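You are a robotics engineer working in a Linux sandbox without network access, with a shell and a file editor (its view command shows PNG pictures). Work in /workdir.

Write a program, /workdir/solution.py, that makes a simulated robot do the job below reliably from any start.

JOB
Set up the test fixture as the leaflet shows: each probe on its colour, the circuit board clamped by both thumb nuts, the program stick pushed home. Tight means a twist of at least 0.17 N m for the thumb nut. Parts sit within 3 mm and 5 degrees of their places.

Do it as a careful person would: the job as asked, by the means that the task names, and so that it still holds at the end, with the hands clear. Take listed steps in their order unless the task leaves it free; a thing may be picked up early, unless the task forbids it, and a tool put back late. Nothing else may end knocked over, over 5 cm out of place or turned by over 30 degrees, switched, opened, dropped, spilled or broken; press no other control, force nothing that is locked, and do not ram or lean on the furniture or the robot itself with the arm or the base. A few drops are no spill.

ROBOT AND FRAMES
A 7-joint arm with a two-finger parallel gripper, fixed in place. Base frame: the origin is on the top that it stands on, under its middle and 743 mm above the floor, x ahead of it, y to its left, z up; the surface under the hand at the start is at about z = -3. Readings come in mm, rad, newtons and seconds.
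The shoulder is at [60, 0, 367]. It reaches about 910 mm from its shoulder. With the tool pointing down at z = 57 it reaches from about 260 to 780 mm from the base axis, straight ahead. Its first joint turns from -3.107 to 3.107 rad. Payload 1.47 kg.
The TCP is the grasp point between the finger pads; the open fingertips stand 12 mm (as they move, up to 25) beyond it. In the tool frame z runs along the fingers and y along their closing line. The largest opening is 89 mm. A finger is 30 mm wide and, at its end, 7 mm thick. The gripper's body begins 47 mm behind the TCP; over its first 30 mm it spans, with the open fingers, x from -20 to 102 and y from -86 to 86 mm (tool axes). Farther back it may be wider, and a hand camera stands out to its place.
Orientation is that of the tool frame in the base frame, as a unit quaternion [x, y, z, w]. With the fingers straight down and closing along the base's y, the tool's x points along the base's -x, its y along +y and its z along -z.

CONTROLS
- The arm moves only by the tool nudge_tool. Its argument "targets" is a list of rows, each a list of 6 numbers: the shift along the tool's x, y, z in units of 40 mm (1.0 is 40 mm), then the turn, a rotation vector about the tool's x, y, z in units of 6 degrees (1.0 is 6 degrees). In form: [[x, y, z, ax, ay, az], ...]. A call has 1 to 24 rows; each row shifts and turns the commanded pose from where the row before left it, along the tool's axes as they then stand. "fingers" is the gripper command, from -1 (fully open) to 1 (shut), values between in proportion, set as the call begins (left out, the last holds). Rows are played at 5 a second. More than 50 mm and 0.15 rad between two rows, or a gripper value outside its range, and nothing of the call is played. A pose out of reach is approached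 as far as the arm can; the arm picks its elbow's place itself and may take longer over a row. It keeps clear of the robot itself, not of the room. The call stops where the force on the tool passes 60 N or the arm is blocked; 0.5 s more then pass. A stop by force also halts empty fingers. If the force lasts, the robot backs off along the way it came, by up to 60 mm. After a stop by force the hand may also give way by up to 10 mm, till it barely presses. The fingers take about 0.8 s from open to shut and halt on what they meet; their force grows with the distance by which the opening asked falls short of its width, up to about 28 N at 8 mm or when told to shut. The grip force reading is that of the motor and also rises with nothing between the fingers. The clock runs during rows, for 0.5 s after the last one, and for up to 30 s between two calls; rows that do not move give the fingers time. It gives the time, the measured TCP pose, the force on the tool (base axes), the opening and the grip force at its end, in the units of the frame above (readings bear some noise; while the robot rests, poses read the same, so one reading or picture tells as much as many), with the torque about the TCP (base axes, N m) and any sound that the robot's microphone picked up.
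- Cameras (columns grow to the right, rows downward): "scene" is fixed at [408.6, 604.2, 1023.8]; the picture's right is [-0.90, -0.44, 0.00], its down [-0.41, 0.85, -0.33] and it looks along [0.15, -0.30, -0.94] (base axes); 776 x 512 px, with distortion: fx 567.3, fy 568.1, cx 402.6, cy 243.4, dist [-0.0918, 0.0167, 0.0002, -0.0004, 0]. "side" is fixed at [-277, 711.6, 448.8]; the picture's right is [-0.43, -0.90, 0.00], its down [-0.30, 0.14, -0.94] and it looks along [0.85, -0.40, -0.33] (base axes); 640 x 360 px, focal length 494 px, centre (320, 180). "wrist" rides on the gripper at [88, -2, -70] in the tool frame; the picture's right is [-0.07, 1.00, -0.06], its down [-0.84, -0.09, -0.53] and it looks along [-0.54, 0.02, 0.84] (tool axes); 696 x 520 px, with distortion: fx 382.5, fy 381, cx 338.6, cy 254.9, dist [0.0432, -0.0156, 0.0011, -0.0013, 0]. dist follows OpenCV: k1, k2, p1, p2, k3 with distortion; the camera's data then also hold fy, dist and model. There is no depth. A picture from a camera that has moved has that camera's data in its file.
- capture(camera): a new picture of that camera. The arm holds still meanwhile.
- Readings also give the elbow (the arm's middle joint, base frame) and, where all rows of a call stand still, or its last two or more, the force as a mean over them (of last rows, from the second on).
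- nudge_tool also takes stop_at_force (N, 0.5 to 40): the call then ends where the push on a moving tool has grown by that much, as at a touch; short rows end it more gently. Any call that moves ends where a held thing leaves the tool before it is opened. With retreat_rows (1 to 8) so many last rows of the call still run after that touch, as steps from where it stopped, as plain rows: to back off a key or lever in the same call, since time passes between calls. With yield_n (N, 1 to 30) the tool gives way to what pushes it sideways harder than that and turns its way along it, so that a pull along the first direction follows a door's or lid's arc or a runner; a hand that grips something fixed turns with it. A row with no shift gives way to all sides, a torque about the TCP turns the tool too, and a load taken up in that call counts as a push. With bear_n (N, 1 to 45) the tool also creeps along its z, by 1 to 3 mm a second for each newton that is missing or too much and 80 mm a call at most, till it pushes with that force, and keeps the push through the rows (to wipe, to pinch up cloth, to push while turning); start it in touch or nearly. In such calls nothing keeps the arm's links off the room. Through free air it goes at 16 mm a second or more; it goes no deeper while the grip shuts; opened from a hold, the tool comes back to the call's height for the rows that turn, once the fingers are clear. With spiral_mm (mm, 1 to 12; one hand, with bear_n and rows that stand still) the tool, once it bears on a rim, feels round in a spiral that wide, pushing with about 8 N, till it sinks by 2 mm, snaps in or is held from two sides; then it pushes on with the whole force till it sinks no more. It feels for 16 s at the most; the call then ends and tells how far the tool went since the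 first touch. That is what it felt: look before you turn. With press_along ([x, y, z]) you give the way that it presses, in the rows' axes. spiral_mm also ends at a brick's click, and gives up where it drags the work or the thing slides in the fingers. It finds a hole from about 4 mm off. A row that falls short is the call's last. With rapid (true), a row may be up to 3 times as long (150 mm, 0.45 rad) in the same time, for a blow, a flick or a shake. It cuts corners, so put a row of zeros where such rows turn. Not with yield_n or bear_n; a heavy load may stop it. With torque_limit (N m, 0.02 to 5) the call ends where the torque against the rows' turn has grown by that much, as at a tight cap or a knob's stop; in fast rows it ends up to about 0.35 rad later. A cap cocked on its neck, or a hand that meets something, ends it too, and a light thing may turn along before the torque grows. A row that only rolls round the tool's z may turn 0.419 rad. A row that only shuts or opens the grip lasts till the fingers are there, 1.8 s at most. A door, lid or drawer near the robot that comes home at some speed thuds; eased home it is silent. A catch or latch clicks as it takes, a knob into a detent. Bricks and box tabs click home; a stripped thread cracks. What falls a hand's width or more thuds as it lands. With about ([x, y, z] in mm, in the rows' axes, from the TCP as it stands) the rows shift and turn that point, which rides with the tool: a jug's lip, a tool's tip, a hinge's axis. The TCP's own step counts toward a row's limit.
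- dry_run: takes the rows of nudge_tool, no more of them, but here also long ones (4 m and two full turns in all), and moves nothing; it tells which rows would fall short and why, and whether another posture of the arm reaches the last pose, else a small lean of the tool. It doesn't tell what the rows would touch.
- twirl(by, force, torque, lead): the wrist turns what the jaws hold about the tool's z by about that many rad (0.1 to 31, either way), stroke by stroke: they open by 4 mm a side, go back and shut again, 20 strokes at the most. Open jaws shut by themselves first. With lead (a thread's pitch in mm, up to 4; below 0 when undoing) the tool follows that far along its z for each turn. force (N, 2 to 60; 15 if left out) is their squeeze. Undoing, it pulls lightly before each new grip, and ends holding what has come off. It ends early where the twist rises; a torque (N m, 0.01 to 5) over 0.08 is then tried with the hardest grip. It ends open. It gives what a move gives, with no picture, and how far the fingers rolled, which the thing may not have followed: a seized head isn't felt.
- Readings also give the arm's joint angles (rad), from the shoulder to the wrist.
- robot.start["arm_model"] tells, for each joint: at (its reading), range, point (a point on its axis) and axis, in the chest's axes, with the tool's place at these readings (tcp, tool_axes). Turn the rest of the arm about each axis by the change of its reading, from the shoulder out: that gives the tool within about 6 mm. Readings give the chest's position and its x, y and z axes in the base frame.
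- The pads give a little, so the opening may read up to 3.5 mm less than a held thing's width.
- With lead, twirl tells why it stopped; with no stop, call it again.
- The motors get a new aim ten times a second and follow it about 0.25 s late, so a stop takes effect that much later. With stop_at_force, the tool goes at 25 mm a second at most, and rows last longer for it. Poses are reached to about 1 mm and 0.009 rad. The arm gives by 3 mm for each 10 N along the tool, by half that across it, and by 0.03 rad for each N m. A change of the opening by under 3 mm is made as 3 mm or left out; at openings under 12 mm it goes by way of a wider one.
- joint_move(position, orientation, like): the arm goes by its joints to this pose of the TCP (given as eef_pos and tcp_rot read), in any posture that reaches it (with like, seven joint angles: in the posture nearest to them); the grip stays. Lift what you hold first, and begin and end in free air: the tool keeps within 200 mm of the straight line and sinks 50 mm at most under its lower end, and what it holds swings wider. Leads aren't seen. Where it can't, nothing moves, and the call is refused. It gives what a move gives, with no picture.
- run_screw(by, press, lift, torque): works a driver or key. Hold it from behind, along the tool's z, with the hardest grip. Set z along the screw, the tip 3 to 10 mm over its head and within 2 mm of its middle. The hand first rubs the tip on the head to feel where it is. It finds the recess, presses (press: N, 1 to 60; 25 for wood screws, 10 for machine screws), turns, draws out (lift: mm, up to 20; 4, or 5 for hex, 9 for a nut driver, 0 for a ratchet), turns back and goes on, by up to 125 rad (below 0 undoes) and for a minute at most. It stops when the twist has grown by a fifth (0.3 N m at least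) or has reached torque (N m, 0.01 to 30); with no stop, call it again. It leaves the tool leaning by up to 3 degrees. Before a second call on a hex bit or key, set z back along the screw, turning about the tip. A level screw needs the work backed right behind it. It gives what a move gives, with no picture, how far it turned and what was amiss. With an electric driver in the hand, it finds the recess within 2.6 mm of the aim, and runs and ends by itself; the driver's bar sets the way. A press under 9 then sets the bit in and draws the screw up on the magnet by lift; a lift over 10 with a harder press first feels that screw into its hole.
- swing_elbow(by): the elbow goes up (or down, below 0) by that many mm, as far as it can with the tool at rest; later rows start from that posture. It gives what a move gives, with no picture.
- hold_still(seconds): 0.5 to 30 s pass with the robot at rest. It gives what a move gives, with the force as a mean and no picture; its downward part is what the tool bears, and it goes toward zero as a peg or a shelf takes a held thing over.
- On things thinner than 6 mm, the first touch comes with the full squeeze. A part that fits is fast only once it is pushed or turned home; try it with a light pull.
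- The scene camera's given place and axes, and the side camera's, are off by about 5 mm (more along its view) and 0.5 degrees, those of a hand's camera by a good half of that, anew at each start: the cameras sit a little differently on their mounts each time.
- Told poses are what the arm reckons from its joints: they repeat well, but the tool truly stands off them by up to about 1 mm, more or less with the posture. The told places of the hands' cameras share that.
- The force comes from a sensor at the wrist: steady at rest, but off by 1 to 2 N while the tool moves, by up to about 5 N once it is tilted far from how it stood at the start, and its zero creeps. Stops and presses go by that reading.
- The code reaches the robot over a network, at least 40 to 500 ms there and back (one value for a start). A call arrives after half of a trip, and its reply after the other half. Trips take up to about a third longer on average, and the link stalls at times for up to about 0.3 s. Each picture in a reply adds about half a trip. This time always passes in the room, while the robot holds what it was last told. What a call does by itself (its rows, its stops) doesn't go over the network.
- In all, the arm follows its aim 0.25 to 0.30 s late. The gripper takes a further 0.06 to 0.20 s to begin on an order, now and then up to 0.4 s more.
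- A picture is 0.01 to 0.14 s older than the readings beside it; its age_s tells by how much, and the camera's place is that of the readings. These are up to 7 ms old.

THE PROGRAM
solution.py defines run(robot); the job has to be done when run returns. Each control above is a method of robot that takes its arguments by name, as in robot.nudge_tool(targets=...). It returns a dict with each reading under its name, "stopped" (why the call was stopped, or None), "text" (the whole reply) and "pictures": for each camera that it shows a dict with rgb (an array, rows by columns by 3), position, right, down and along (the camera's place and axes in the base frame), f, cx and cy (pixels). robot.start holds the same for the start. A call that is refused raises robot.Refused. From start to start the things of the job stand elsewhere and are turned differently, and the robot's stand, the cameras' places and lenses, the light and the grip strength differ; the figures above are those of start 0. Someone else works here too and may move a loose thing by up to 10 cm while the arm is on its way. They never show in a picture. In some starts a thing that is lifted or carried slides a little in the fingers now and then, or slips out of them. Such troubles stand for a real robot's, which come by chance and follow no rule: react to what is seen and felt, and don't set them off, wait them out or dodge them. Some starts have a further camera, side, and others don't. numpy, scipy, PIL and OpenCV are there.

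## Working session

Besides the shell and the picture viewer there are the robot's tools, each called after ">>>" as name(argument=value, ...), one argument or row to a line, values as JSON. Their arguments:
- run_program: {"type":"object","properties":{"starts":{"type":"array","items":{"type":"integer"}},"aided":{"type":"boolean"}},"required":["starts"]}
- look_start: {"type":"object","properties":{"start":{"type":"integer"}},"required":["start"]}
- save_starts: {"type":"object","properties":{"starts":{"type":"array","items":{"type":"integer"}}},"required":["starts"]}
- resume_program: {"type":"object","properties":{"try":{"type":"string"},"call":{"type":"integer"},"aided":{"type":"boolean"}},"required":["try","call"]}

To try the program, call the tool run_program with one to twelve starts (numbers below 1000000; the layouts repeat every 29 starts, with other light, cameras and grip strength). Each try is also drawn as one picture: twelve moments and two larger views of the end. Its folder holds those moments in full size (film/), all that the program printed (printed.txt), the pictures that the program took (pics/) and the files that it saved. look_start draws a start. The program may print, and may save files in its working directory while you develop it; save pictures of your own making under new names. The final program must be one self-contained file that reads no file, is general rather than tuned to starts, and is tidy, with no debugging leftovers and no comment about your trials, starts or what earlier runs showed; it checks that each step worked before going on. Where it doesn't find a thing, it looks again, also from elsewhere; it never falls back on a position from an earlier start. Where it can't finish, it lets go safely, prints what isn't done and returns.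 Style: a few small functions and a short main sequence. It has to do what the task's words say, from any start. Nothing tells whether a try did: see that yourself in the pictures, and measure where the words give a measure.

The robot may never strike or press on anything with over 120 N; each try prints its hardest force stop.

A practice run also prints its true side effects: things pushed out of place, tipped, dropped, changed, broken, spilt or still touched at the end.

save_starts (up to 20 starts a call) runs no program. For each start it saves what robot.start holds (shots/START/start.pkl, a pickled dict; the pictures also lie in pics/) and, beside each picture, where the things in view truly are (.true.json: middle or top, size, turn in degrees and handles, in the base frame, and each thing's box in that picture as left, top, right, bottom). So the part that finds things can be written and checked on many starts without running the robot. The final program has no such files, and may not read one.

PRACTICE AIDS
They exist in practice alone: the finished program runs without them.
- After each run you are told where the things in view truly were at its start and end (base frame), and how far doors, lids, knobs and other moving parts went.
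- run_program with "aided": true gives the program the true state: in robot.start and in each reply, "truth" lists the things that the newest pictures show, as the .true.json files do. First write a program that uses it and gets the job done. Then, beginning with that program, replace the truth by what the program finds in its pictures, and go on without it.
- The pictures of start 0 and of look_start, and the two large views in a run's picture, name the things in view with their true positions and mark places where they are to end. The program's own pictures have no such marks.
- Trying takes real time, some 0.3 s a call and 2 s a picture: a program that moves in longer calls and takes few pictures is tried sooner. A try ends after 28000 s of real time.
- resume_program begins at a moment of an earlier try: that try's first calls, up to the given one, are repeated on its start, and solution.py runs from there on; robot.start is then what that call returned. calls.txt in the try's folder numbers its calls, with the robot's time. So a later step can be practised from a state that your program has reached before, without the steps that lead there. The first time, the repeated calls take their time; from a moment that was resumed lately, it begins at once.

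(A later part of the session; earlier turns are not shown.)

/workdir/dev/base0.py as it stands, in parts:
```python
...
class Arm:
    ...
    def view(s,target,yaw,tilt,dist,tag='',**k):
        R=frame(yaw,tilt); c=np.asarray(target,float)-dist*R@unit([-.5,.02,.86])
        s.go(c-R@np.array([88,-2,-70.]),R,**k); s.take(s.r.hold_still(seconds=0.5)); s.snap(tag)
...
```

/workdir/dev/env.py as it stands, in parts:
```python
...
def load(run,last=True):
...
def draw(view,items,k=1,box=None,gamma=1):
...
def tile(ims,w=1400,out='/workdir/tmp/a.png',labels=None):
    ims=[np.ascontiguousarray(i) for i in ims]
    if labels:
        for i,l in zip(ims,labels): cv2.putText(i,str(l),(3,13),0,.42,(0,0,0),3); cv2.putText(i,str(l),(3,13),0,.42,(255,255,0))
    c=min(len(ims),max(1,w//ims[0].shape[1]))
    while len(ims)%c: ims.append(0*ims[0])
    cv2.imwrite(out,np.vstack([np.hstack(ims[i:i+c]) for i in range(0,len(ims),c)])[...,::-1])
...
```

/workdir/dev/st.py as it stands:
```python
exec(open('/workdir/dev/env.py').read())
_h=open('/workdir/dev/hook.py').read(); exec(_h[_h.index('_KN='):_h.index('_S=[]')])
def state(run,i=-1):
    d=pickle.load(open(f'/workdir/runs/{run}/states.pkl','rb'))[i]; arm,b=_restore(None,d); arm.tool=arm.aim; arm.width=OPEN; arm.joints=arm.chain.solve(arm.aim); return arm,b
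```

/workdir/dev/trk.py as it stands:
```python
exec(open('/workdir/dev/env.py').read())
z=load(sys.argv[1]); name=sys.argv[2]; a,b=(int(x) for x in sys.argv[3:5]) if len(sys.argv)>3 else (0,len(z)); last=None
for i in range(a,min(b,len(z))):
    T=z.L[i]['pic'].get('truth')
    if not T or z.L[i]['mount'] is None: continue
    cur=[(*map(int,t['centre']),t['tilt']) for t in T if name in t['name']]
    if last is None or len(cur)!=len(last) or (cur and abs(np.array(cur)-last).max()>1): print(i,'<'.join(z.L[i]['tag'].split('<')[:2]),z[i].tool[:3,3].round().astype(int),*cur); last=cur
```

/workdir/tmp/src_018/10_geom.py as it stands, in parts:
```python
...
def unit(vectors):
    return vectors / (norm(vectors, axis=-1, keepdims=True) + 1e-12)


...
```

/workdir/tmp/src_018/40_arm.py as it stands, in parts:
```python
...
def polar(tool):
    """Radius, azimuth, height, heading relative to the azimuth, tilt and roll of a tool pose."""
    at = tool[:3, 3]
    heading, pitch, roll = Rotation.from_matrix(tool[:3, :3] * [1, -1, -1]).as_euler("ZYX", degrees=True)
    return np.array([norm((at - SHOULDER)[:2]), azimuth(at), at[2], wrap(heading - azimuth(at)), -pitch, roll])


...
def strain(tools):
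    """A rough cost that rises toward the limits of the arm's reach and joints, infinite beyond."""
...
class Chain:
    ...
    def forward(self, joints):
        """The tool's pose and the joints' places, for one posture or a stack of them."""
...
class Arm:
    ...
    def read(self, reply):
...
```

>>> run_program(
  starts=[26,22,8,1],
  aided=true,
)

```text
start 26: the program ran to its end; ended at 1945 s after 1222 calls; force stops 0; side effects: none; picture: runs/018_start26/film.png
truly, at the start (base frame, mm): red probe middle [720.0, 216.0, 24.0], turned 89.0 degrees; yellow probe middle [766.0, 266.0, 24.0], turned -93.0 degrees; blue probe middle [674.0, 266.0, 24.0], turned 176.0 degrees; blue probe middle [749.0, 194.0, 24.0], turned 31.0 degrees; red probe middle [720.0, 266.0, 24.0], turned -60.0 degrees; yellow probe middle [674.0, 216.0, 24.0], turned -108.0 degrees; locating pin middle [812.0, 216.0, 28.0], turned 42.0 degrees; locating pin middle [812.0, 266.0, 28.0], turned 152.0 degrees; spacer sleeve middle [484.0, -13.0, 3.0], turned 176.0 degrees; spacer sleeve middle [359.0, 61.0, 14.0], turned 122.0 degrees; carrier plate middle [746.0, 84.0, 21.0], turned -21.0 degrees; circuit board middle [273.0, 70.0, 25.0], turned -180.0 degrees; clamp bridge middle [268.0, 151.0, 20.0], turned 166.0 degrees; thumb nut middle [400.0, 298.0, 14.0], turned -58.0 degrees; thumb nut middle [336.0, 234.0, 14.0], turned 48.0 degrees; program stick middle [312.0, 297.0, 13.0], turned 126.0 degrees
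truly, at the end (base frame, mm): red probe middle [535.0, 77.0, 34.0], turned 80.0 degrees; yellow probe middle [479.0, 107.0, 34.0], turned 126.0 degrees; blue probe middle [479.0, 77.0, 34.0], turned 166.0 degrees; blue probe middle [535.0, 107.0, 34.0], turned 27.0 degrees; red probe middle [508.0, 107.0, 34.0], turned -71.0 degrees; yellow probe middle [508.0, 77.0, 34.0], turned -128.0 degrees; locating pin middle [462.0, 83.0, 38.0], turned -154.0 degrees; locating pin middle [556.0, 111.0, 38.0], turned 142.0 degrees; spacer sleeve middle [439.0, 92.0, 38.0], turned 58.0 degrees; spacer sleeve middle [575.0, 92.0, 38.0], turned 113.0 degrees; carrier plate middle [508.0, 92.0, 47.0], turned -180.0 degrees; circuit board middle [509.0, 91.0, 56.0], turned -180.0 degrees; clamp bridge middle [508.0, 92.0, 64.0], turned -180.0 degrees; thumb nut middle [440.0, 92.0, 84.0], turned -61.0 degrees; thumb nut middle [576.0, 93.0, 85.0], turned 91.0 degrees; program stick middle [445.0, 145.0, 43.0], turned 0.0 degrees
Setback: the locating pin did not come up freely
Setback: there is no clear way for the arm
Setback: the program stick slipped out of the fingers
Setback: the program stick is not where it was seen
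Setback: the program stick is not where it was seen
Setback: the program stick lies otherwise than planned for
Setback: the program stick lies otherwise than planned for
Setback: the program stick slipped out of the fingers
The fixture is set up.
real 3207 cpu 394

start 22: the program ran to its end; ended at 2064 s after 1325 calls; force stops 0; side effects: none; picture: runs/018_start22/film.png
truly, at the start (base frame, mm): red probe middle [688.0, 324.0, 29.0], turned 163.0 degrees; yellow probe middle [734.0, 325.0, 29.0], turned -74.0 degrees; blue probe middle [782.0, 254.0, 29.0], turned 35.0 degrees; blue probe middle [734.0, 275.0, 29.0], turned -40.0 degrees; red probe middle [642.0, 273.0, 29.0], turned -145.0 degrees; yellow probe middle [642.0, 323.0, 29.0], turned -74.0 degrees; locating pin middle [693.0, 250.0, 31.0], turned 54.0 degrees; locating pin middle [780.0, 325.0, 33.0], turned -172.0 degrees; spacer sleeve middle [434.0, 40.0, 8.0], turned -16.0 degrees; spacer sleeve middle [305.0, 193.0, 19.0], turned 111.0 degrees; carrier plate middle [714.0, 136.0, 26.0], turned -158.0 degrees; circuit board middle [261.0, 114.0, 30.0], turned 168.0 degrees; clamp bridge middle [354.0, 264.0, 25.0], turned -93.0 degrees; thumb nut middle [423.0, 332.0, 19.0], turned 167.0 degrees; thumb nut middle [276.0, 334.0, 19.0], turned 22.0 degrees; program stick middle [241.0, 302.0, 36.0], turned -174.0 degrees
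truly, at the end (base frame, mm): red probe middle [474.0, 160.0, 39.0], turned 161.0 degrees; yellow probe middle [446.0, 159.0, 39.0], turned 138.0 degrees; blue probe middle [502.0, 161.0, 39.0], turned 36.0 degrees; blue probe middle [448.0, 129.0, 39.0], turned -49.0 degrees; red probe middle [503.0, 131.0, 39.0], turned -148.0 degrees; yellow probe middle [476.0, 130.0, 39.0], turned -83.0 degrees; locating pin middle [522.0, 166.0, 43.0], turned -13.0 degrees; locating pin middle [429.0, 134.0, 43.0], turned -142.0 degrees; spacer sleeve middle [407.0, 142.0, 43.0], turned 17.0 degrees; spacer sleeve middle [543.0, 148.0, 43.0], turned 61.0 degrees; carrier plate middle [474.0, 145.0, 52.0], turned -177.0 degrees; circuit board middle [475.0, 145.0, 61.0], turned -178.0 degrees; clamp bridge middle [475.0, 144.0, 69.0], turned -177.0 degrees; thumb nut middle [407.0, 142.0, 89.0], turned 179.0 degrees; thumb nut middle [543.0, 148.0, 90.0], turned 99.0 degrees; program stick middle [410.0, 195.0, 49.0], turned -178.0 degrees
Setback: the hand met something on its way down
Setback: there is no clear way for the arm
Setback: there is no clear way for the arm
Setback: there is no clear way for the arm
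Setback: there is no clear way for the arm
Setback: the locating pin is not where it was seen
Setback: there is no clear way for the arm
Setback: there is no clear way for the arm
Setback: the program stick is not in its place
The fixture is set up.
real 3585 cpu 438

start 8: the program ran to its end; ended at 1372 s after 835 calls; force stops 0; side effects: none; picture: runs/018_start8/film.png
truly, at the start (base frame, mm): red probe middle [660.0, 143.0, 21.0], turned 82.0 degrees; yellow probe middle [754.0, 188.0, 21.0], turned 82.0 degrees; blue probe middle [800.0, 186.0, 21.0], turned 158.0 degrees; blue probe middle [706.0, 140.0, 21.0], turned -57.0 degrees; red probe middle [798.0, 136.0, 21.0], turned 81.0 degrees; yellow probe middle [711.0, 218.0, 19.0], turned -34.0 degrees; locating pin middle [662.0, 193.0, 25.0], turned 177.0 degrees; locating pin middle [757.0, 111.0, 23.0], turned -115.0 degrees; spacer sleeve middle [352.0, 36.0, 11.0], turned -81.0 degrees; spacer sleeve middle [521.0, 209.0, 11.0], turned 14.0 degrees; carrier plate middle [724.0, 2.0, 18.0], turned -15.0 degrees; circuit board middle [252.0, 1.0, 22.0], turned -40.0 degrees; clamp bridge middle [261.0, 118.0, 17.0], turned 121.0 degrees; thumb nut middle [443.0, 208.0, 11.0], turned -76.0 degrees; thumb nut middle [357.0, 225.0, 11.0], turned -105.0 degrees; program stick middle [270.0, 230.0, 10.0], turned 60.0 degrees
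truly, at the end (base frame, mm): red probe middle [515.0, 10.0, 31.0], turned 64.0 degrees; yellow probe middle [460.0, 43.0, 31.0], turned 64.0 degrees; blue probe middle [516.0, 40.0, 31.0], turned 150.0 degrees; blue probe middle [458.0, 13.0, 31.0], turned -75.0 degrees; red probe middle [488.0, 41.0, 31.0], turned 81.0 degrees; yellow probe middle [486.0, 11.0, 31.0], turned -50.0 degrees; locating pin middle [536.0, 43.0, 35.0], turned 105.0 degrees; locating pin middle [441.0, 19.0, 35.0], turned -145.0 degrees; spacer sleeve middle [420.0, 29.0, 34.0], turned -122.0 degrees; spacer sleeve middle [555.0, 23.0, 34.0], turned -38.0 degrees; carrier plate middle [487.0, 26.0, 44.0], turned 177.0 degrees; circuit board middle [487.0, 26.0, 53.0], turned 178.0 degrees; clamp bridge middle [488.0, 26.0, 61.0], turned 177.0 degrees; thumb nut middle [419.0, 30.0, 81.0], turned -70.0 degrees; thumb nut middle [555.0, 23.0, 81.0], turned -21.0 degrees; program stick middle [428.0, 82.0, 40.0], turned -3.0 degrees
The fixture is set up.
real 2455 cpu 123

start 1: the program ran to its end; ended at 2359 s after 1456 calls; force stops 0; side effects: none; picture: runs/018_start1/film.png
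truly, at the start (base frame, mm): red probe middle [655.0, 255.0, 19.0], turned -27.0 degrees; yellow probe middle [697.0, 177.0, 21.0], turned -87.0 degrees; blue probe middle [651.0, 180.0, 21.0], turned 70.0 degrees; blue probe middle [793.0, 219.0, 21.0], turned -18.0 degrees; red probe middle [701.0, 226.0, 21.0], turned -140.0 degrees; yellow probe middle [743.0, 173.0, 21.0], turned -36.0 degrees; locating pin middle [747.0, 223.0, 25.0], turned 74.0 degrees; locating pin middle [789.0, 169.0, 25.0], turned 26.0 degrees; spacer sleeve middle [472.0, -4.0, 10.0], turned -160.0 degrees; spacer sleeve middle [346.0, 27.0, 10.0], turned -81.0 degrees; carrier plate middle [712.0, 38.0, 18.0], turned 152.0 degrees; circuit board middle [249.0, 70.0, 22.0], turned 38.0 degrees; clamp bridge middle [285.0, 169.0, 16.0], turned -10.0 degrees; thumb nut middle [471.0, 225.0, 11.0], turned -48.0 degrees; thumb nut middle [375.0, 285.0, 11.0], turned -94.0 degrees; program stick middle [290.0, 300.0, 9.0], turned 22.0 degrees
truly, at the end (base frame, mm): red probe middle [502.0, 53.0, 31.0], turned -45.0 degrees; yellow probe middle [474.0, 55.0, 31.0], turned -99.0 degrees; blue probe middle [446.0, 57.0, 31.0], turned 59.0 degrees; blue probe middle [504.0, 83.0, 31.0], turned -17.0 degrees; red probe middle [477.0, 85.0, 31.0], turned -149.0 degrees; yellow probe middle [448.0, 87.0, 31.0], turned -32.0 degrees; locating pin middle [524.0, 86.0, 35.0], turned 4.0 degrees; locating pin middle [429.0, 64.0, 35.0], turned -2.0 degrees; spacer sleeve middle [543.0, 65.0, 34.0], turned 100.0 degrees; spacer sleeve middle [407.0, 75.0, 34.0], turned -142.0 degrees; carrier plate middle [476.0, 70.0, 44.0], turned 176.0 degrees; circuit board middle [475.0, 70.0, 52.0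], turned 176.0 degrees; clamp bridge middle [475.0, 70.0, 61.0], turned -4.0 degrees; thumb nut middle [543.0, 65.0, 81.0], turned 51.0 degrees; thumb nut middle [407.0, 75.0, 81.0], turned -83.0 degrees; program stick middle [473.0, 164.0, 25.0], turned -5.0 degrees
Setback: the program stick slipped out of the fingers
Setback: no program stick was found that the hand can take
Setback: no program stick was found that the hand can take
Setback: no program stick was found that the hand can take
Setback: no program stick was found that the hand can take
Setback: no program stick was found that the hand can take
Setback: no program stick was found that the hand can take
Setback: no program stick was found that the hand can take
Setback: no program stick was found that the hand can take
Setback: no program stick was found that the hand can take
Setback: no program stick was found that the hand can take
Setback: no program stick was found that the hand can take
Setback: no program stick was found that the hand can take
Setback: no program stick was found that the hand can take
Not done: push the program stick home
real 5351 cpu 647
```

```bash
cd /workdir && python dev/lg.py '018*'; grep -h -A0 "program stick" runs/018_start26/log.txt runs/018_start1/log.txt | grep SLIP | cut -c1-400
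```

```text
## 018_start1
 | swung refused: it found no way there; nothing moved (1.6 -0.6 0 3.1 -0.5 1.1 2.6) (-0.1 -0.6 0.4 3.1 0.7 0.3 -0.5)
[24] == red probe 1.07 True 136.40 | hold 0.16>0.33[0.0 0.1 2.1 0.8 -0.3 -0.3]
[30] == yellow probe 1.76 True 177.40 | hold 0.14>0.31[0.0 0.2 1.8 0.4 -1.5 0.4]
[54] == locating pin 2.67 True 355.60 | hold 0.08>0.14[0.1 0.2 -0.8 -0.5 2.2 -0.1]
[60] == locating pin 4.79 True 408.30 | hold 0.14>0.34[-0.3 -0.7 1.0 -1.5 5.3 0.0]
[72] == spacer sleeve 2.15 True 501.80 | spiral (-0.8 -1 -1.8)
[96] == thumb nut 0.49 True 713.90 | pull 0.00 (3.9 0.7 -3.7)
[104] == thumb nut 0.49 True 918.90 | tw1.87T | tw0.82T | tw0.35T | tw0.02T
[116] == program stick 11.48 True 1227.30 | SLIP the held thing left the tool; the commanded pose is now the measured one (476 190.5 72.3)
[119] !! the program stick slipped out of the fingers | swung refused: it found no way there; nothing moved (0.9 -0.6 0.4 3.1 0.6 0.3 -0.5) (-0.6 -0.8 0.4 3.1 0.7 1.2 -2.6) | swung refused: it found no way there; nothing moved (0.9 -0.6 0.4 3.1 0.6 0.3 -0.5) (2.2 -0.7 -0.2 3.1 -0.6 1.2 2.7) | swung refused: it found no way there; nothing moved (0.9 -0.6 0.4 3.1 0.6 0.3 -0.5) (0.4 -1 0.5 3.1 0.5 1.
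[135] !! no program stick was found that the hand can take | swung refused: it found no way there; nothing moved (0.9 -0.6 0 3.1 0 0.4 -0.1) (1.8 -0.7 -0.2 3.1 -0.6 1.2 2.7) | swung refused: it found no way there; nothing moved (0.1 -1 0.4 3.1 0.4 1.1 -0.3) (-0.1 -0.6 0.5 3.1 0.7 0.3 -0.5)
[151] !! no program stick was found that the hand can take
[167] !! no program stick was found that the hand can take
## 018_start22
[57] == locating pin 1.87 True 376.30 | seen (0.2 0.2 -3.9 0 0 0) 0.48 0.42 | hold 0.15>0.25[0.0 -0.8 -1.1 0.3 0.5 -0.2] | inspect (1 -0.5 -2.1 0 0 0) 0.57
[63] == locating pin 6.31 True 423.30 | hold 0.10>0.18[3.5 0.2 -6.2 2.5 -7.1 -0.3] | place 9.98 2.92
[67] !! the hand met something on its way down | hold -0.06>0.12[0.9 -0.2 -1.1 1.5 -3.7 0.0]
[84] == locating pin 13.08 True 525.90
[85] !! there is no clear way for the arm
[85] == locating pin 18.08 True 563.00
[86] !! there is no clear way for the arm
[86] == locating pin 19.05 False 582.70
[103] == locating pin 25.87 True 661.40 | seen (0.2 0.5 0 1.8 0 0) 0.34 0.36
[121] == locating pin 4.99 True 772.90 | seen (2.6 -2.9 -9.6 0.6 -0.1 -0.1) 0.55 0.60
[123] !! the locating pin is not where it was seen
[139] == locating pin 25.64 False 857.30
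[144] == locating pin 13.18 True 976.20 | seen (0 -0.5 1.8 0 0 0) 0.39 0.39 | hold 0.29>0.36[0.1 -0.1 0.2 -0.3 3.0 0.0]
[156] == spacer sleeve 23.13 False 1086.70 | hold 0.57>0.68[-0.1 -0.2 -0.7 -0.5 -4.2 0.0]
[159] == spacer sleeve 15.94 True 1142.50 | swung refused: it found no way there; nothing moved (0.7 0.4 0 2.7 0.2 -0.8 0) (0.5 0.1 0 2.4 0.1 0.6 -1.5) | swung refused: it found no way there; nothing moved (0.7 0.4 0 2.7 0.2 -0.8 0) (0.5 0.1 0 2.5 0.2 0.6 -1.5) | swung refused: it found no way there; nothing moved (0.7 0.4 0 2.7 0.2 -0.8 0) (0.5 0 0 2.5 0.2 0.6 -1.5) | place 14.05 9.07 | press (0.
[171] == circuit board 4.69 True 1302.30 | hold 0.52>0.62[0.3 -0.3 0.6 0.1 -0.6 0.1]
[183] == thumb nut 0.48 True 1382.60 | tw19.02 | tw14.56
[191] == thumb nut 0.49 True 1579.00 | tw1.87T | tw0.72T | tw0.02T
[202] == program stick 0.42 True 1842.30 | seen (-0.4 -0.1 -2.5 0 0 -0.9) 0.60 0.55 | hold 0.45>0.52[-0.1 -0.4 -0.8 0.1 -2.3 0.2] | home (-1.3 -1.1 -7.5) (0.4 1.1 23.4) | inspect (-2.7 4.4 -3.8 0 0 -0.5) 0.00
[210] !! the program stick is not in its place
[226] == program stick 10.71 True 1968.50 | down (0.1 0.2 1.4) (-1 -1 10.7)
## 018_start26
[18] == secure blue probe 2.58 | hold 0.29>0.39[-0.4 0.2 1.4 -1.1 1.1 0.2]
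[45] == blue probe 1.76 True 295.90 | hold 0.36>0.43[0.0 0.0 0.3 0.7 -2.3 0.3]
[51] == blue probe 3.28 True 341.70 | hold 0.31>0.40[-0.3 0.0 1.0 0.5 -1.2 -0.4]
[57] == locating pin 4.10 True 386.20 | hold 0.17>0.24[3.0 0.3 -3.2 0.9 -1.2 0.6]
[63] == locating pin 5.84 True 434.60 | lift 0.00 (0 -0.2 0.3) stopped in row 5: the held thing left the tool; the commanded pose is now the measured one
[65] !! the locating pin did not come up freely
[65] == locating pin 6.40 True 457.30 | hold 0.19>0.32[-0.4 -0.1 0.8 0.3 -0.9 -0.2]
[71] == spacer sleeve 1.78 True 503.10 | press (0.3 0.3 47.1) (-4.1 -0.5 11.8) | spiral (-0.6 -0.7 0.7)
[77] == spacer sleeve 20.41 False 584.00 | hold 0.50>0.69[-0.1 0.1 -0.6 0.3 3.0 -0.3]
[80] == spacer sleeve 13.00 True 637.60 | swung refused: it found no way there; nothing moved (1.1 0.7 -0.1 1.7 -1 1.6 2.5) (0.7 0.1 0 2.7 0.7 -0.4 -0.2) | swung refused: it found no way there; nothing moved (1.1 0.7 -0.1 1.7 -1 1.6 2.5) (0.4 0.1 0 2.5 1 0.3 -1.4) | swung refused: it found no way there; nothing moved (1.1 0.7 -0.1 1.7 -1 1.6 2.5) (0.4 0 0 2.5 1 0.3 -1.3) | swung refused: it found 
[82] !! there is no clear way for the arm
[83] == spacer sleeve 1.71 True 696.60 | seen (2.2 -0.3 -0.2 0 0 0) 0.75 0.68
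[107] == thumb nut 0.47 True 876.40 | tw19.02 | tw14.56
[115] == thumb nut 0.47 True 1084.00 | fixture (0 1.6 0.4 0) 0.62 | tw1.85T | tw1.47T | tw0.00T
[126] == program stick 9.47 True 1363.80 | SLIP None (325.3 306.1 68.2)
[128] !! the program stick slipped out of the fingers | swung refused: it found no way there; nothing moved (0.7 -0.1 0.2 2.9 0.3 -0.2 -0.1) (1 -0.5 0.5 3.1 0.8 0.1 -0.4)
[144] == program stick 11.61 True 1437.20 | seen (3.6 1 3.8 -1.4 0.1 0.1) 0.28 0.27
[146] !! the program stick is not where it was seen
[162] == program stick 10.69 True 1534.50 | seen (2.5 0.4 1.9 1 -1 4.1) 0.26 0.27
[164] !! the program stick is not where it was seen
[182] !! the program stick lies otherwise than planned for
[184] !! the program stick lies otherwise than planned for
[184] == program stick 14.14 True 1698.50 | SLIP the held thing left the tool; the commanded pose is now the measured one (459.1 182.3 76.2)
[187] !! the program stick slipped out of the fingers
[203] == program stick 18.57 False 1800.00 | seen (1.3 0.3 -1 -0.2 8.5 -1.9) 0.52 0.53
## 018_start8
[60] == locating pin 3.39 True 428.20 | seen (0.4 -0.1 -2.8 0 0 0) 0.57 0.41 | hold 0.07>0.18[0.0 0.0 -0.3 -0.1 0.8 -0.7]
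[72] == spacer sleeve 1.75 True 528.90 | spiral (0.4 -0.2 0.9)
[78] == carrier plate 3.32 True 586.00 | hold 0.17>0.67[-0.2 0.1 4.5 0.1 0.3 0.0]
[104] == thumb nut 0.47 True 948.40 | tw1.87T | tw0.65T | tw0.02T
[118] == program stick 8.74 True 1275.70 | swung refused: it found no way there; nothing moved (0.1 0.2 0.2 2.8 -0.4 -0.2 0.1) (0.1 0.9 0 2.9 -0.3 -1.6 -0.3)
[126] == program stick 9.47 True 1363.80 | seen (0.1 0.3 -0.7 0.9 0 0) 0.53 0.54 | grip 20.00 (0.1 -0.1 0.2) | weight -0.17 | SLIP None (325.3 306.1 68.2)
[184] == program stick 14.14 True 1698.50 | seen (1.2 0.5 1.1 -0.1 2.3 -3.1) 0.54 0.55 | grip 20.00 (0 0 0) | weight -0.36 | SLIP the held thing left the tool; the commanded pose is now the measured one (459.1 182.3 76.2)
[116] == program stick 11.48 True 1227.30 | seen (0.6 0.4 1 -0.8 0 0) 0.55 0.56 | grip 20.10 (0.1 0 0) | weight -0.23 | SLIP the held thing left the tool; the commanded pose is now the measured one (476 190.5 72.3)
```

```bash
cd /workdir && cat > dev/pics.py <<'E'
# run:view[:x0,y0,x1,y1] ...
exec(open('/workdir/dev/env.py').read())
k=float(sys.argv[1]); ims=[];lab=[];C={}
for a in sys.argv[2:]:
    r,ids,*box=a.split(':'); V=C.setdefault(r,None) or load(r.replace('_','_start')); C[r]=V
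    for i in ids.split(','): ims.append(draw(V[int(i)],[],k,tuple(map(int,box[0].split(','))) if box else None,.7)); lab.append(f'{r}:{i}')
tile(ims,1400,labels=lab)
E
python dev/pics.py .5 018_1:117,118 018_26:127,185,186 018_1:57,63 018_22:66; grep "^\[202\]" runs/018_start22/log.txt; python dev/trk.py 018_start1 stick 115 121;  python dev/trk.py 018_start26 stick 125 210; python dev/trk.py 018_start22 stick 200 212
```

```text
[202] == program stick 0.42 True 1842.30 | seen (-0.4 -0.1 -2.5 0 0 -0.9) 0.60 0.55 | grip 20.00 (0 -0.1 -0.1) | weight -0.10 | hold (-0.3 -0.1 -0.1) (-0.2 0.4 0) 0.45 (-0.1 -0.4 -0.8) (0.1 -2.3 0.2) 0.52 | fixture (0.9 -0.9 0.1 0) 0.58 | place 0.16 0.00 | press (0.1 -0.2 4.8) (-1.5 -2 6) | down (0.2 -0.5 0.7) (-0.1 -0.7 0.4) | inspect (-0.6 0.2 -0.3 0.6 4.5 -1.1) 0.61 | home (-1.3 -1.1 -7.5) (0.4 1.1 23.4) | inspect (-2.7 4.4 -3.8 0 0 -0.5) 0.00
115 turn_nut<tighten [543  65 127] (290, 300, 9, 90)
118 sights<bring [476 191  58] (474, 164, 42, 1)
119 overlook<survey [472  51 182] (473, 164, 25, 0)
125 turn_nut<tighten [440  91 130] (312, 297, 13, 90)
128 overlook<survey [511 103 191] (311, 314, 9, 109)
186 sights<bring [517 233  70] (517, 206, 59, 0)
187 overlook<survey [511 103 191] (488, 184, 17, 70)
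205 put_aside<fetch [447 236  46] (446, 235, 23, 87)
206 sights<look_closer [320 291 105] (445, 234, 13, 90)
208 sights<bring [500 157 128] (499, 136, 109, 0)
209 sights<bring [446 166  86] (446, 146, 68, 0)
200 turn_nut<tighten [543 147 136] (241, 302, 36, 0)
204 sights<bring [459 150 143] (459, 150, 128, 0)
205 sights<bring [411 195  89] (411, 195, 74, 0)
206 sights<inspect [399 162 114] (410, 196, 49, 2)
208 sights<inspect [380 194 135] (363, 224, 18, 90)
```

View /workdir/tmp/a.png

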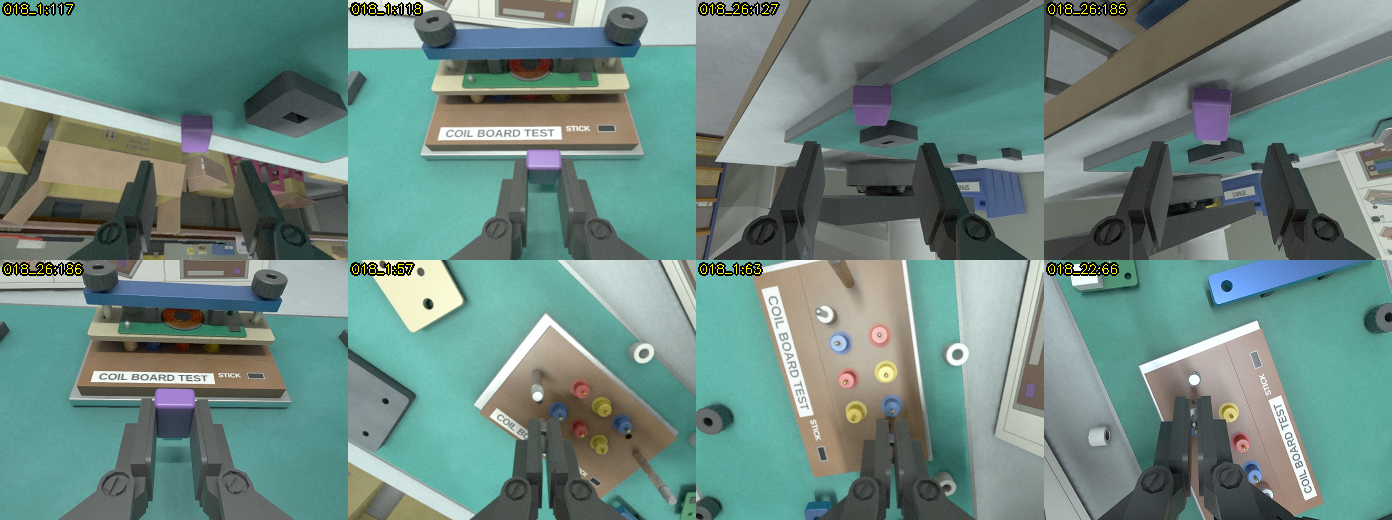

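```bash
cd /workdir && cat > tmp/t.py <<'E'
exec(open('/workdir/dev/st.py').read())
import re
arm,b=state('018_start26'); seen=set()
for f in glob.glob('runs/01[78]*/log.txt'):
    for m in re.finditer(r'swung refused[^(]*\(([^)]*)\) \(([^)]*)\)',open(f).read()):
        a,c=(np.array(x.split(),float) for x in m.groups()); k=tuple(np.r_[a,c].round(0))
        if k in seen or abs(a[2])>1.5: continue
        seen.add(k); T,_=arm.chain.forward(np.linspace(a,c,30)); p=T[:,:3,3]; d=unit(p[-1]-p[0])
        print(f[5:16],a,c,'sink',round(min(p[0,2],p[-1,2])-p[:,2].min()),'dev',round(norm(np.cross(p-p[0],d),axis=1).max()),'minz',round(p[:,2].min()),polar(T[-1]).round()[[0,2,3,4]],strain(T[-1]).round(1))
E
python tmp/t.py; grep -h "== program stick" runs/01[678]*/log.txt | grep -o "place [0-9. ]*| press.*" | sed 's/inspect/i/g; s/ | fixture[^|]*//g; s/ | refused.*//' | cut -c1-230; grep -h -i "heard" runs/*/printed.txt | head -3 | cut -c1-300
```

```text
018_start22 [ 0.7  0.4  0.   2.7  0.2 -0.8  0. ] [ 0.5  0.1  0.   2.4  0.1  0.6 -1.5] sink 20 dev 25 minz 150 [435. 182.  80.   4.] 0.2
018_start26 [ 1.1  0.7 -0.1  1.7 -1.   1.6  2.5] [ 0.7  0.1  0.   2.7  0.7 -0.4 -0.2] sink 103 dev 171 minz 110 [468. 213. -21.  39.] 0.3
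018_start26 [ 1.1  0.7 -0.1  1.7 -1.   1.6  2.5] [ 0.4  0.1  0.   2.5  1.   0.3 -1.4] sink 49 dev 128 minz 130 [457. 178.  26.  25.] 0.5
018_start26 [ 1.1  0.7 -0.1  1.7 -1.   1.6  2.5] [ 0.5 -0.1  0.   2.6  0.9  0.3 -1.2] sink 73 dev 119 minz 155 [444. 229.  21.  29.] 0.5
018_start26 [ 1.1  0.7 -0.1  1.7 -1.   1.6  2.5] [ 0.5  0.2  0.   2.7  0.3 -0.6  0. ] sink 124 dev 148 minz 96 [496. 220. -14.  47.] 0.2
018_start26 [ 1.1  0.7 -0.1  1.7 -1.   1.6  2.5] [ 0.7  0.2  0.   2.7  0.5 -0.5 -0.1] sink 101 dev 172 minz 93 [476. 194. -15.  41.] 0.2
018_start26 [ 0.7 -0.1  0.2  2.9  0.3 -0.2 -0.1] [ 1.  -0.5  0.5  3.1  0.8  0.1 -0.4] sink 0 dev 13 minz 193 [310. 194.  -4.  25.] 0.1
018_start1/ [ 1.6 -0.6  0.   3.1 -0.5  1.1  2.6] [-0.1 -0.6  0.4  3.1  0.7  0.3 -0.5] sink 14 dev 62 minz 155 [295. 197.   1.  21.] 0.1
018_start1/ [ 0.9 -0.6  0.4  3.1  0.6  0.3 -0.5] [-0.6 -0.8  0.4  3.1  0.7  1.2 -2.6] sink 9 dev 44 minz 171 [165. 180.  95.  26.] 1.0
018_start1/ [ 0.9 -0.6  0.4  3.1  0.6  0.3 -0.5] [ 2.2 -0.7 -0.2  3.1 -0.6  1.2  2.7] sink 14 dev 60 minz 165 [153. 179. -97.  32.] 1.1
018_start1/ [ 0.9 -0.6  0.4  3.1  0.6  0.3 -0.5] [ 0.4 -1.   0.5  3.1  0.5  1.1 -0.4] sink 2 dev 10 minz 195 [182. 198.   0.  -3.] 0.4
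018_start1/ [ 0.9 -0.6  0.4  3.1  0.6  0.3 -0.5] [-0.8 -1.3  0.9  3.1  1.1  1.7 -2.7] sink 1 dev 29 minz 188 [172. 189.  83.  24.] 2.1
018_start1/ [ 0.9 -0.6  0.   3.1  0.   0.4 -0.1] [ 1.8 -0.7 -0.2  3.1 -0.6  1.2  2.7] sink 14 dev 40 minz 165 [153. 179. -97.  32.] 1.1
018_start1/ [ 0.1 -1.   0.4  3.1  0.4  1.1 -0.3] [-0.1 -0.6  0.5  3.1  0.7  0.3 -0.5] sink 0 dev 17 minz 193 [293. 193.   4.  20.] 0.1
017_start8/ [ 1.1 -0.7  0.   3.1  0.   0.6  0. ] [ 2.  -0.8 -0.3  3.1 -0.6  1.3  2.7] sink 11 dev 32 minz 176 [143. 187. -98.  30.] 1.1
017_start8/ [ 2.3 -1.  -0.7  3.1 -0.8  1.5  2.8] [ 1.8 -1.1  0.   2.7 -0.3  1.8  2.3] sink 0 dev 27 minz 182 [ 141.  368. -101.   23.] 2.0
017_start8/ [-0.1 -0.4  0.   3.1  0.   0.2  0. ] [ 0.   0.6  0.   3.1 -0.4 -1.4 -0.3] sink 17 dev 40 minz 134 [326. 151.  15.  51.] 6.4
017_start8/ [ 0.  -0.6  0.   3.1  0.   0.4  0. ] [ 0.   0.7  0.   3.1 -0.4 -1.4 -0.3] sink 4 dev 47 minz 117 [304. 121.  10.  46.] inf
017_start8/ [ 0.5 -0.8 -0.6  3.1 -0.7  0.6  0.4] [ 0.1  1.   0.   2.9 -0.4 -1.6 -0.3] sink 0 dev 52 minz 85 [330.  85.   8.  52.] 6.0
018_start8/ [ 0.1  0.2  0.2  2.8 -0.4 -0.2  0.1] [ 0.1  0.9  0.   2.9 -0.3 -1.6 -0.3] sink 15 dev 18 minz 95 [357. 113.  17.  56.] 4.1
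place 1.60 0.00 | press (-0.1 0 4.7) (-2 -1 9.4) | down (-0.3 0.3 -0.4) (-2.1 -1.1 12.1) | i (0 -0.2 0.5 0 0 -0.3) 0.68 | home (-0.2 -0.1 1.2) (-10 -6.2 46.3) | i (-0.5 0.3 0.3 0 0 1.6) 0.51
place 0.96 0.00 | press (0.2 0.4 4.8) (-0.6 -1.5 9.3) | down (0.6 0.4 0.4) (-1.8 -2 13.9) | i (-1.1 0.4 -0.6 0 0 -0.3) 0.63| home (0.1 0.4 0.7) (-10.3 -4.6 45.9) | i (0 0.1 1 0 0 0.9) 0.55
place 1.34 0.00 | press (-0.1 -0.7 4.6) (-0.9 -0.8 5.1) | down (0 -0.6 3.1) (0.2 -1.2 1.6) | i (-1.1 0.1 -0.1 0 0 0.9) 0.58| home (0.5 -2.4 1.3) (-12.6 -3.3 47.5) | i (-1 0.5 -0.1 0 0 1) 0.56
place 0.79 0.00 | press (4.5 -2.7 7.5) (-1.5 -3.2 28.2) | i (5 5.2 -0.7 0 0 -1.8) 0.00
place 1.48 0.00 | press (0.8 -0.7 5.2) (-2.1 -1.1 13.5) | down (0.6 -0.6 1.3) (-0.4 0.3 0.8) | i (-0.8 0.1 -1.6 0 0 -0.8) 0.67 | home (0.1 -0.5 -0.3) (-11.2 -3.7 46.4) | i (1.2 -0.1 1.2 0 0 -2.1) 0.46
place 0.89 0.00 | press (0.4 0.5 8.7) (-1.5 -0.3 18.2) | spiral (-0.6 -1.5 3.1) | press (-0.4 -1.3 0.1) (-0.6 -0.2 10) | i (3.7 -0.6 1.1 -0.1 0 4.4) 0.56| home (-0.4 0 1.7) (-7.3 -1.5 47.3) | i (-0.4 -1.3 -0.5 0 0 -0.7) 0.53
place 0.16 0.00 | press (0.1 -0.2 4.8) (-1.5 -2 6) | down (0.2 -0.5 0.7) (-0.1 -0.7 0.4) | i (-0.6 0.2 -0.3 0.6 4.5 -1.1) 0.61 | home (-1.3 -1.1 -7.5) (0.4 1.1 23.4) | i (-2.7 4.4 -3.8 0 0 -0.5) 0.00
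place 1.57 0.00 | press (0.1 0 3.1) (0.9 -0.4 4.6) | down (0.1 0.2 1.4) (-1 -1 10.7) | i (0.2 0.2 -1.2 0 0 -1.3) 0.70 | home (0.2 0.1 0.9) (-6.3 -2.4 50.1) | i (0.5 -0.8 1.2 0 0 -0.4) 0.54
place 0.78 0.00 | press (0 -0.4 5.2) (-1 -1.9 5.1) | down (0.1 -0.4 0.2) (-1.9 -2.7 8.7) | i (0.5 0 -0.3 0 0 -0.8) 0.63 | home (0.1 0 1.4) (-6.4 -1.6 45.8) | i (0.3 -0.7 -0.5 0 0 1) 0.51
place 1.00 0.00 | press (0.1 0.6 4.2) (-1.1 0.9 8.6) | down (0 0.4 1.3) (-0.4 1.5 1.1) | i (-0.8 0 -1 0 0 -2.3) 0.57 | home (0 0.1 0.7) (-6.3 -0.4 46.2) | i (1 -0.7 -0.1 0 0 0.6) 0.56
dn [ 61.7 -52.4   0.9] 62 F [-1.3 -2.9  4.4] M -0.01 w 20.0   {"joints allow a turn about the tool's z of": [4.887, -2.793], 'heard': 'snap'}
```

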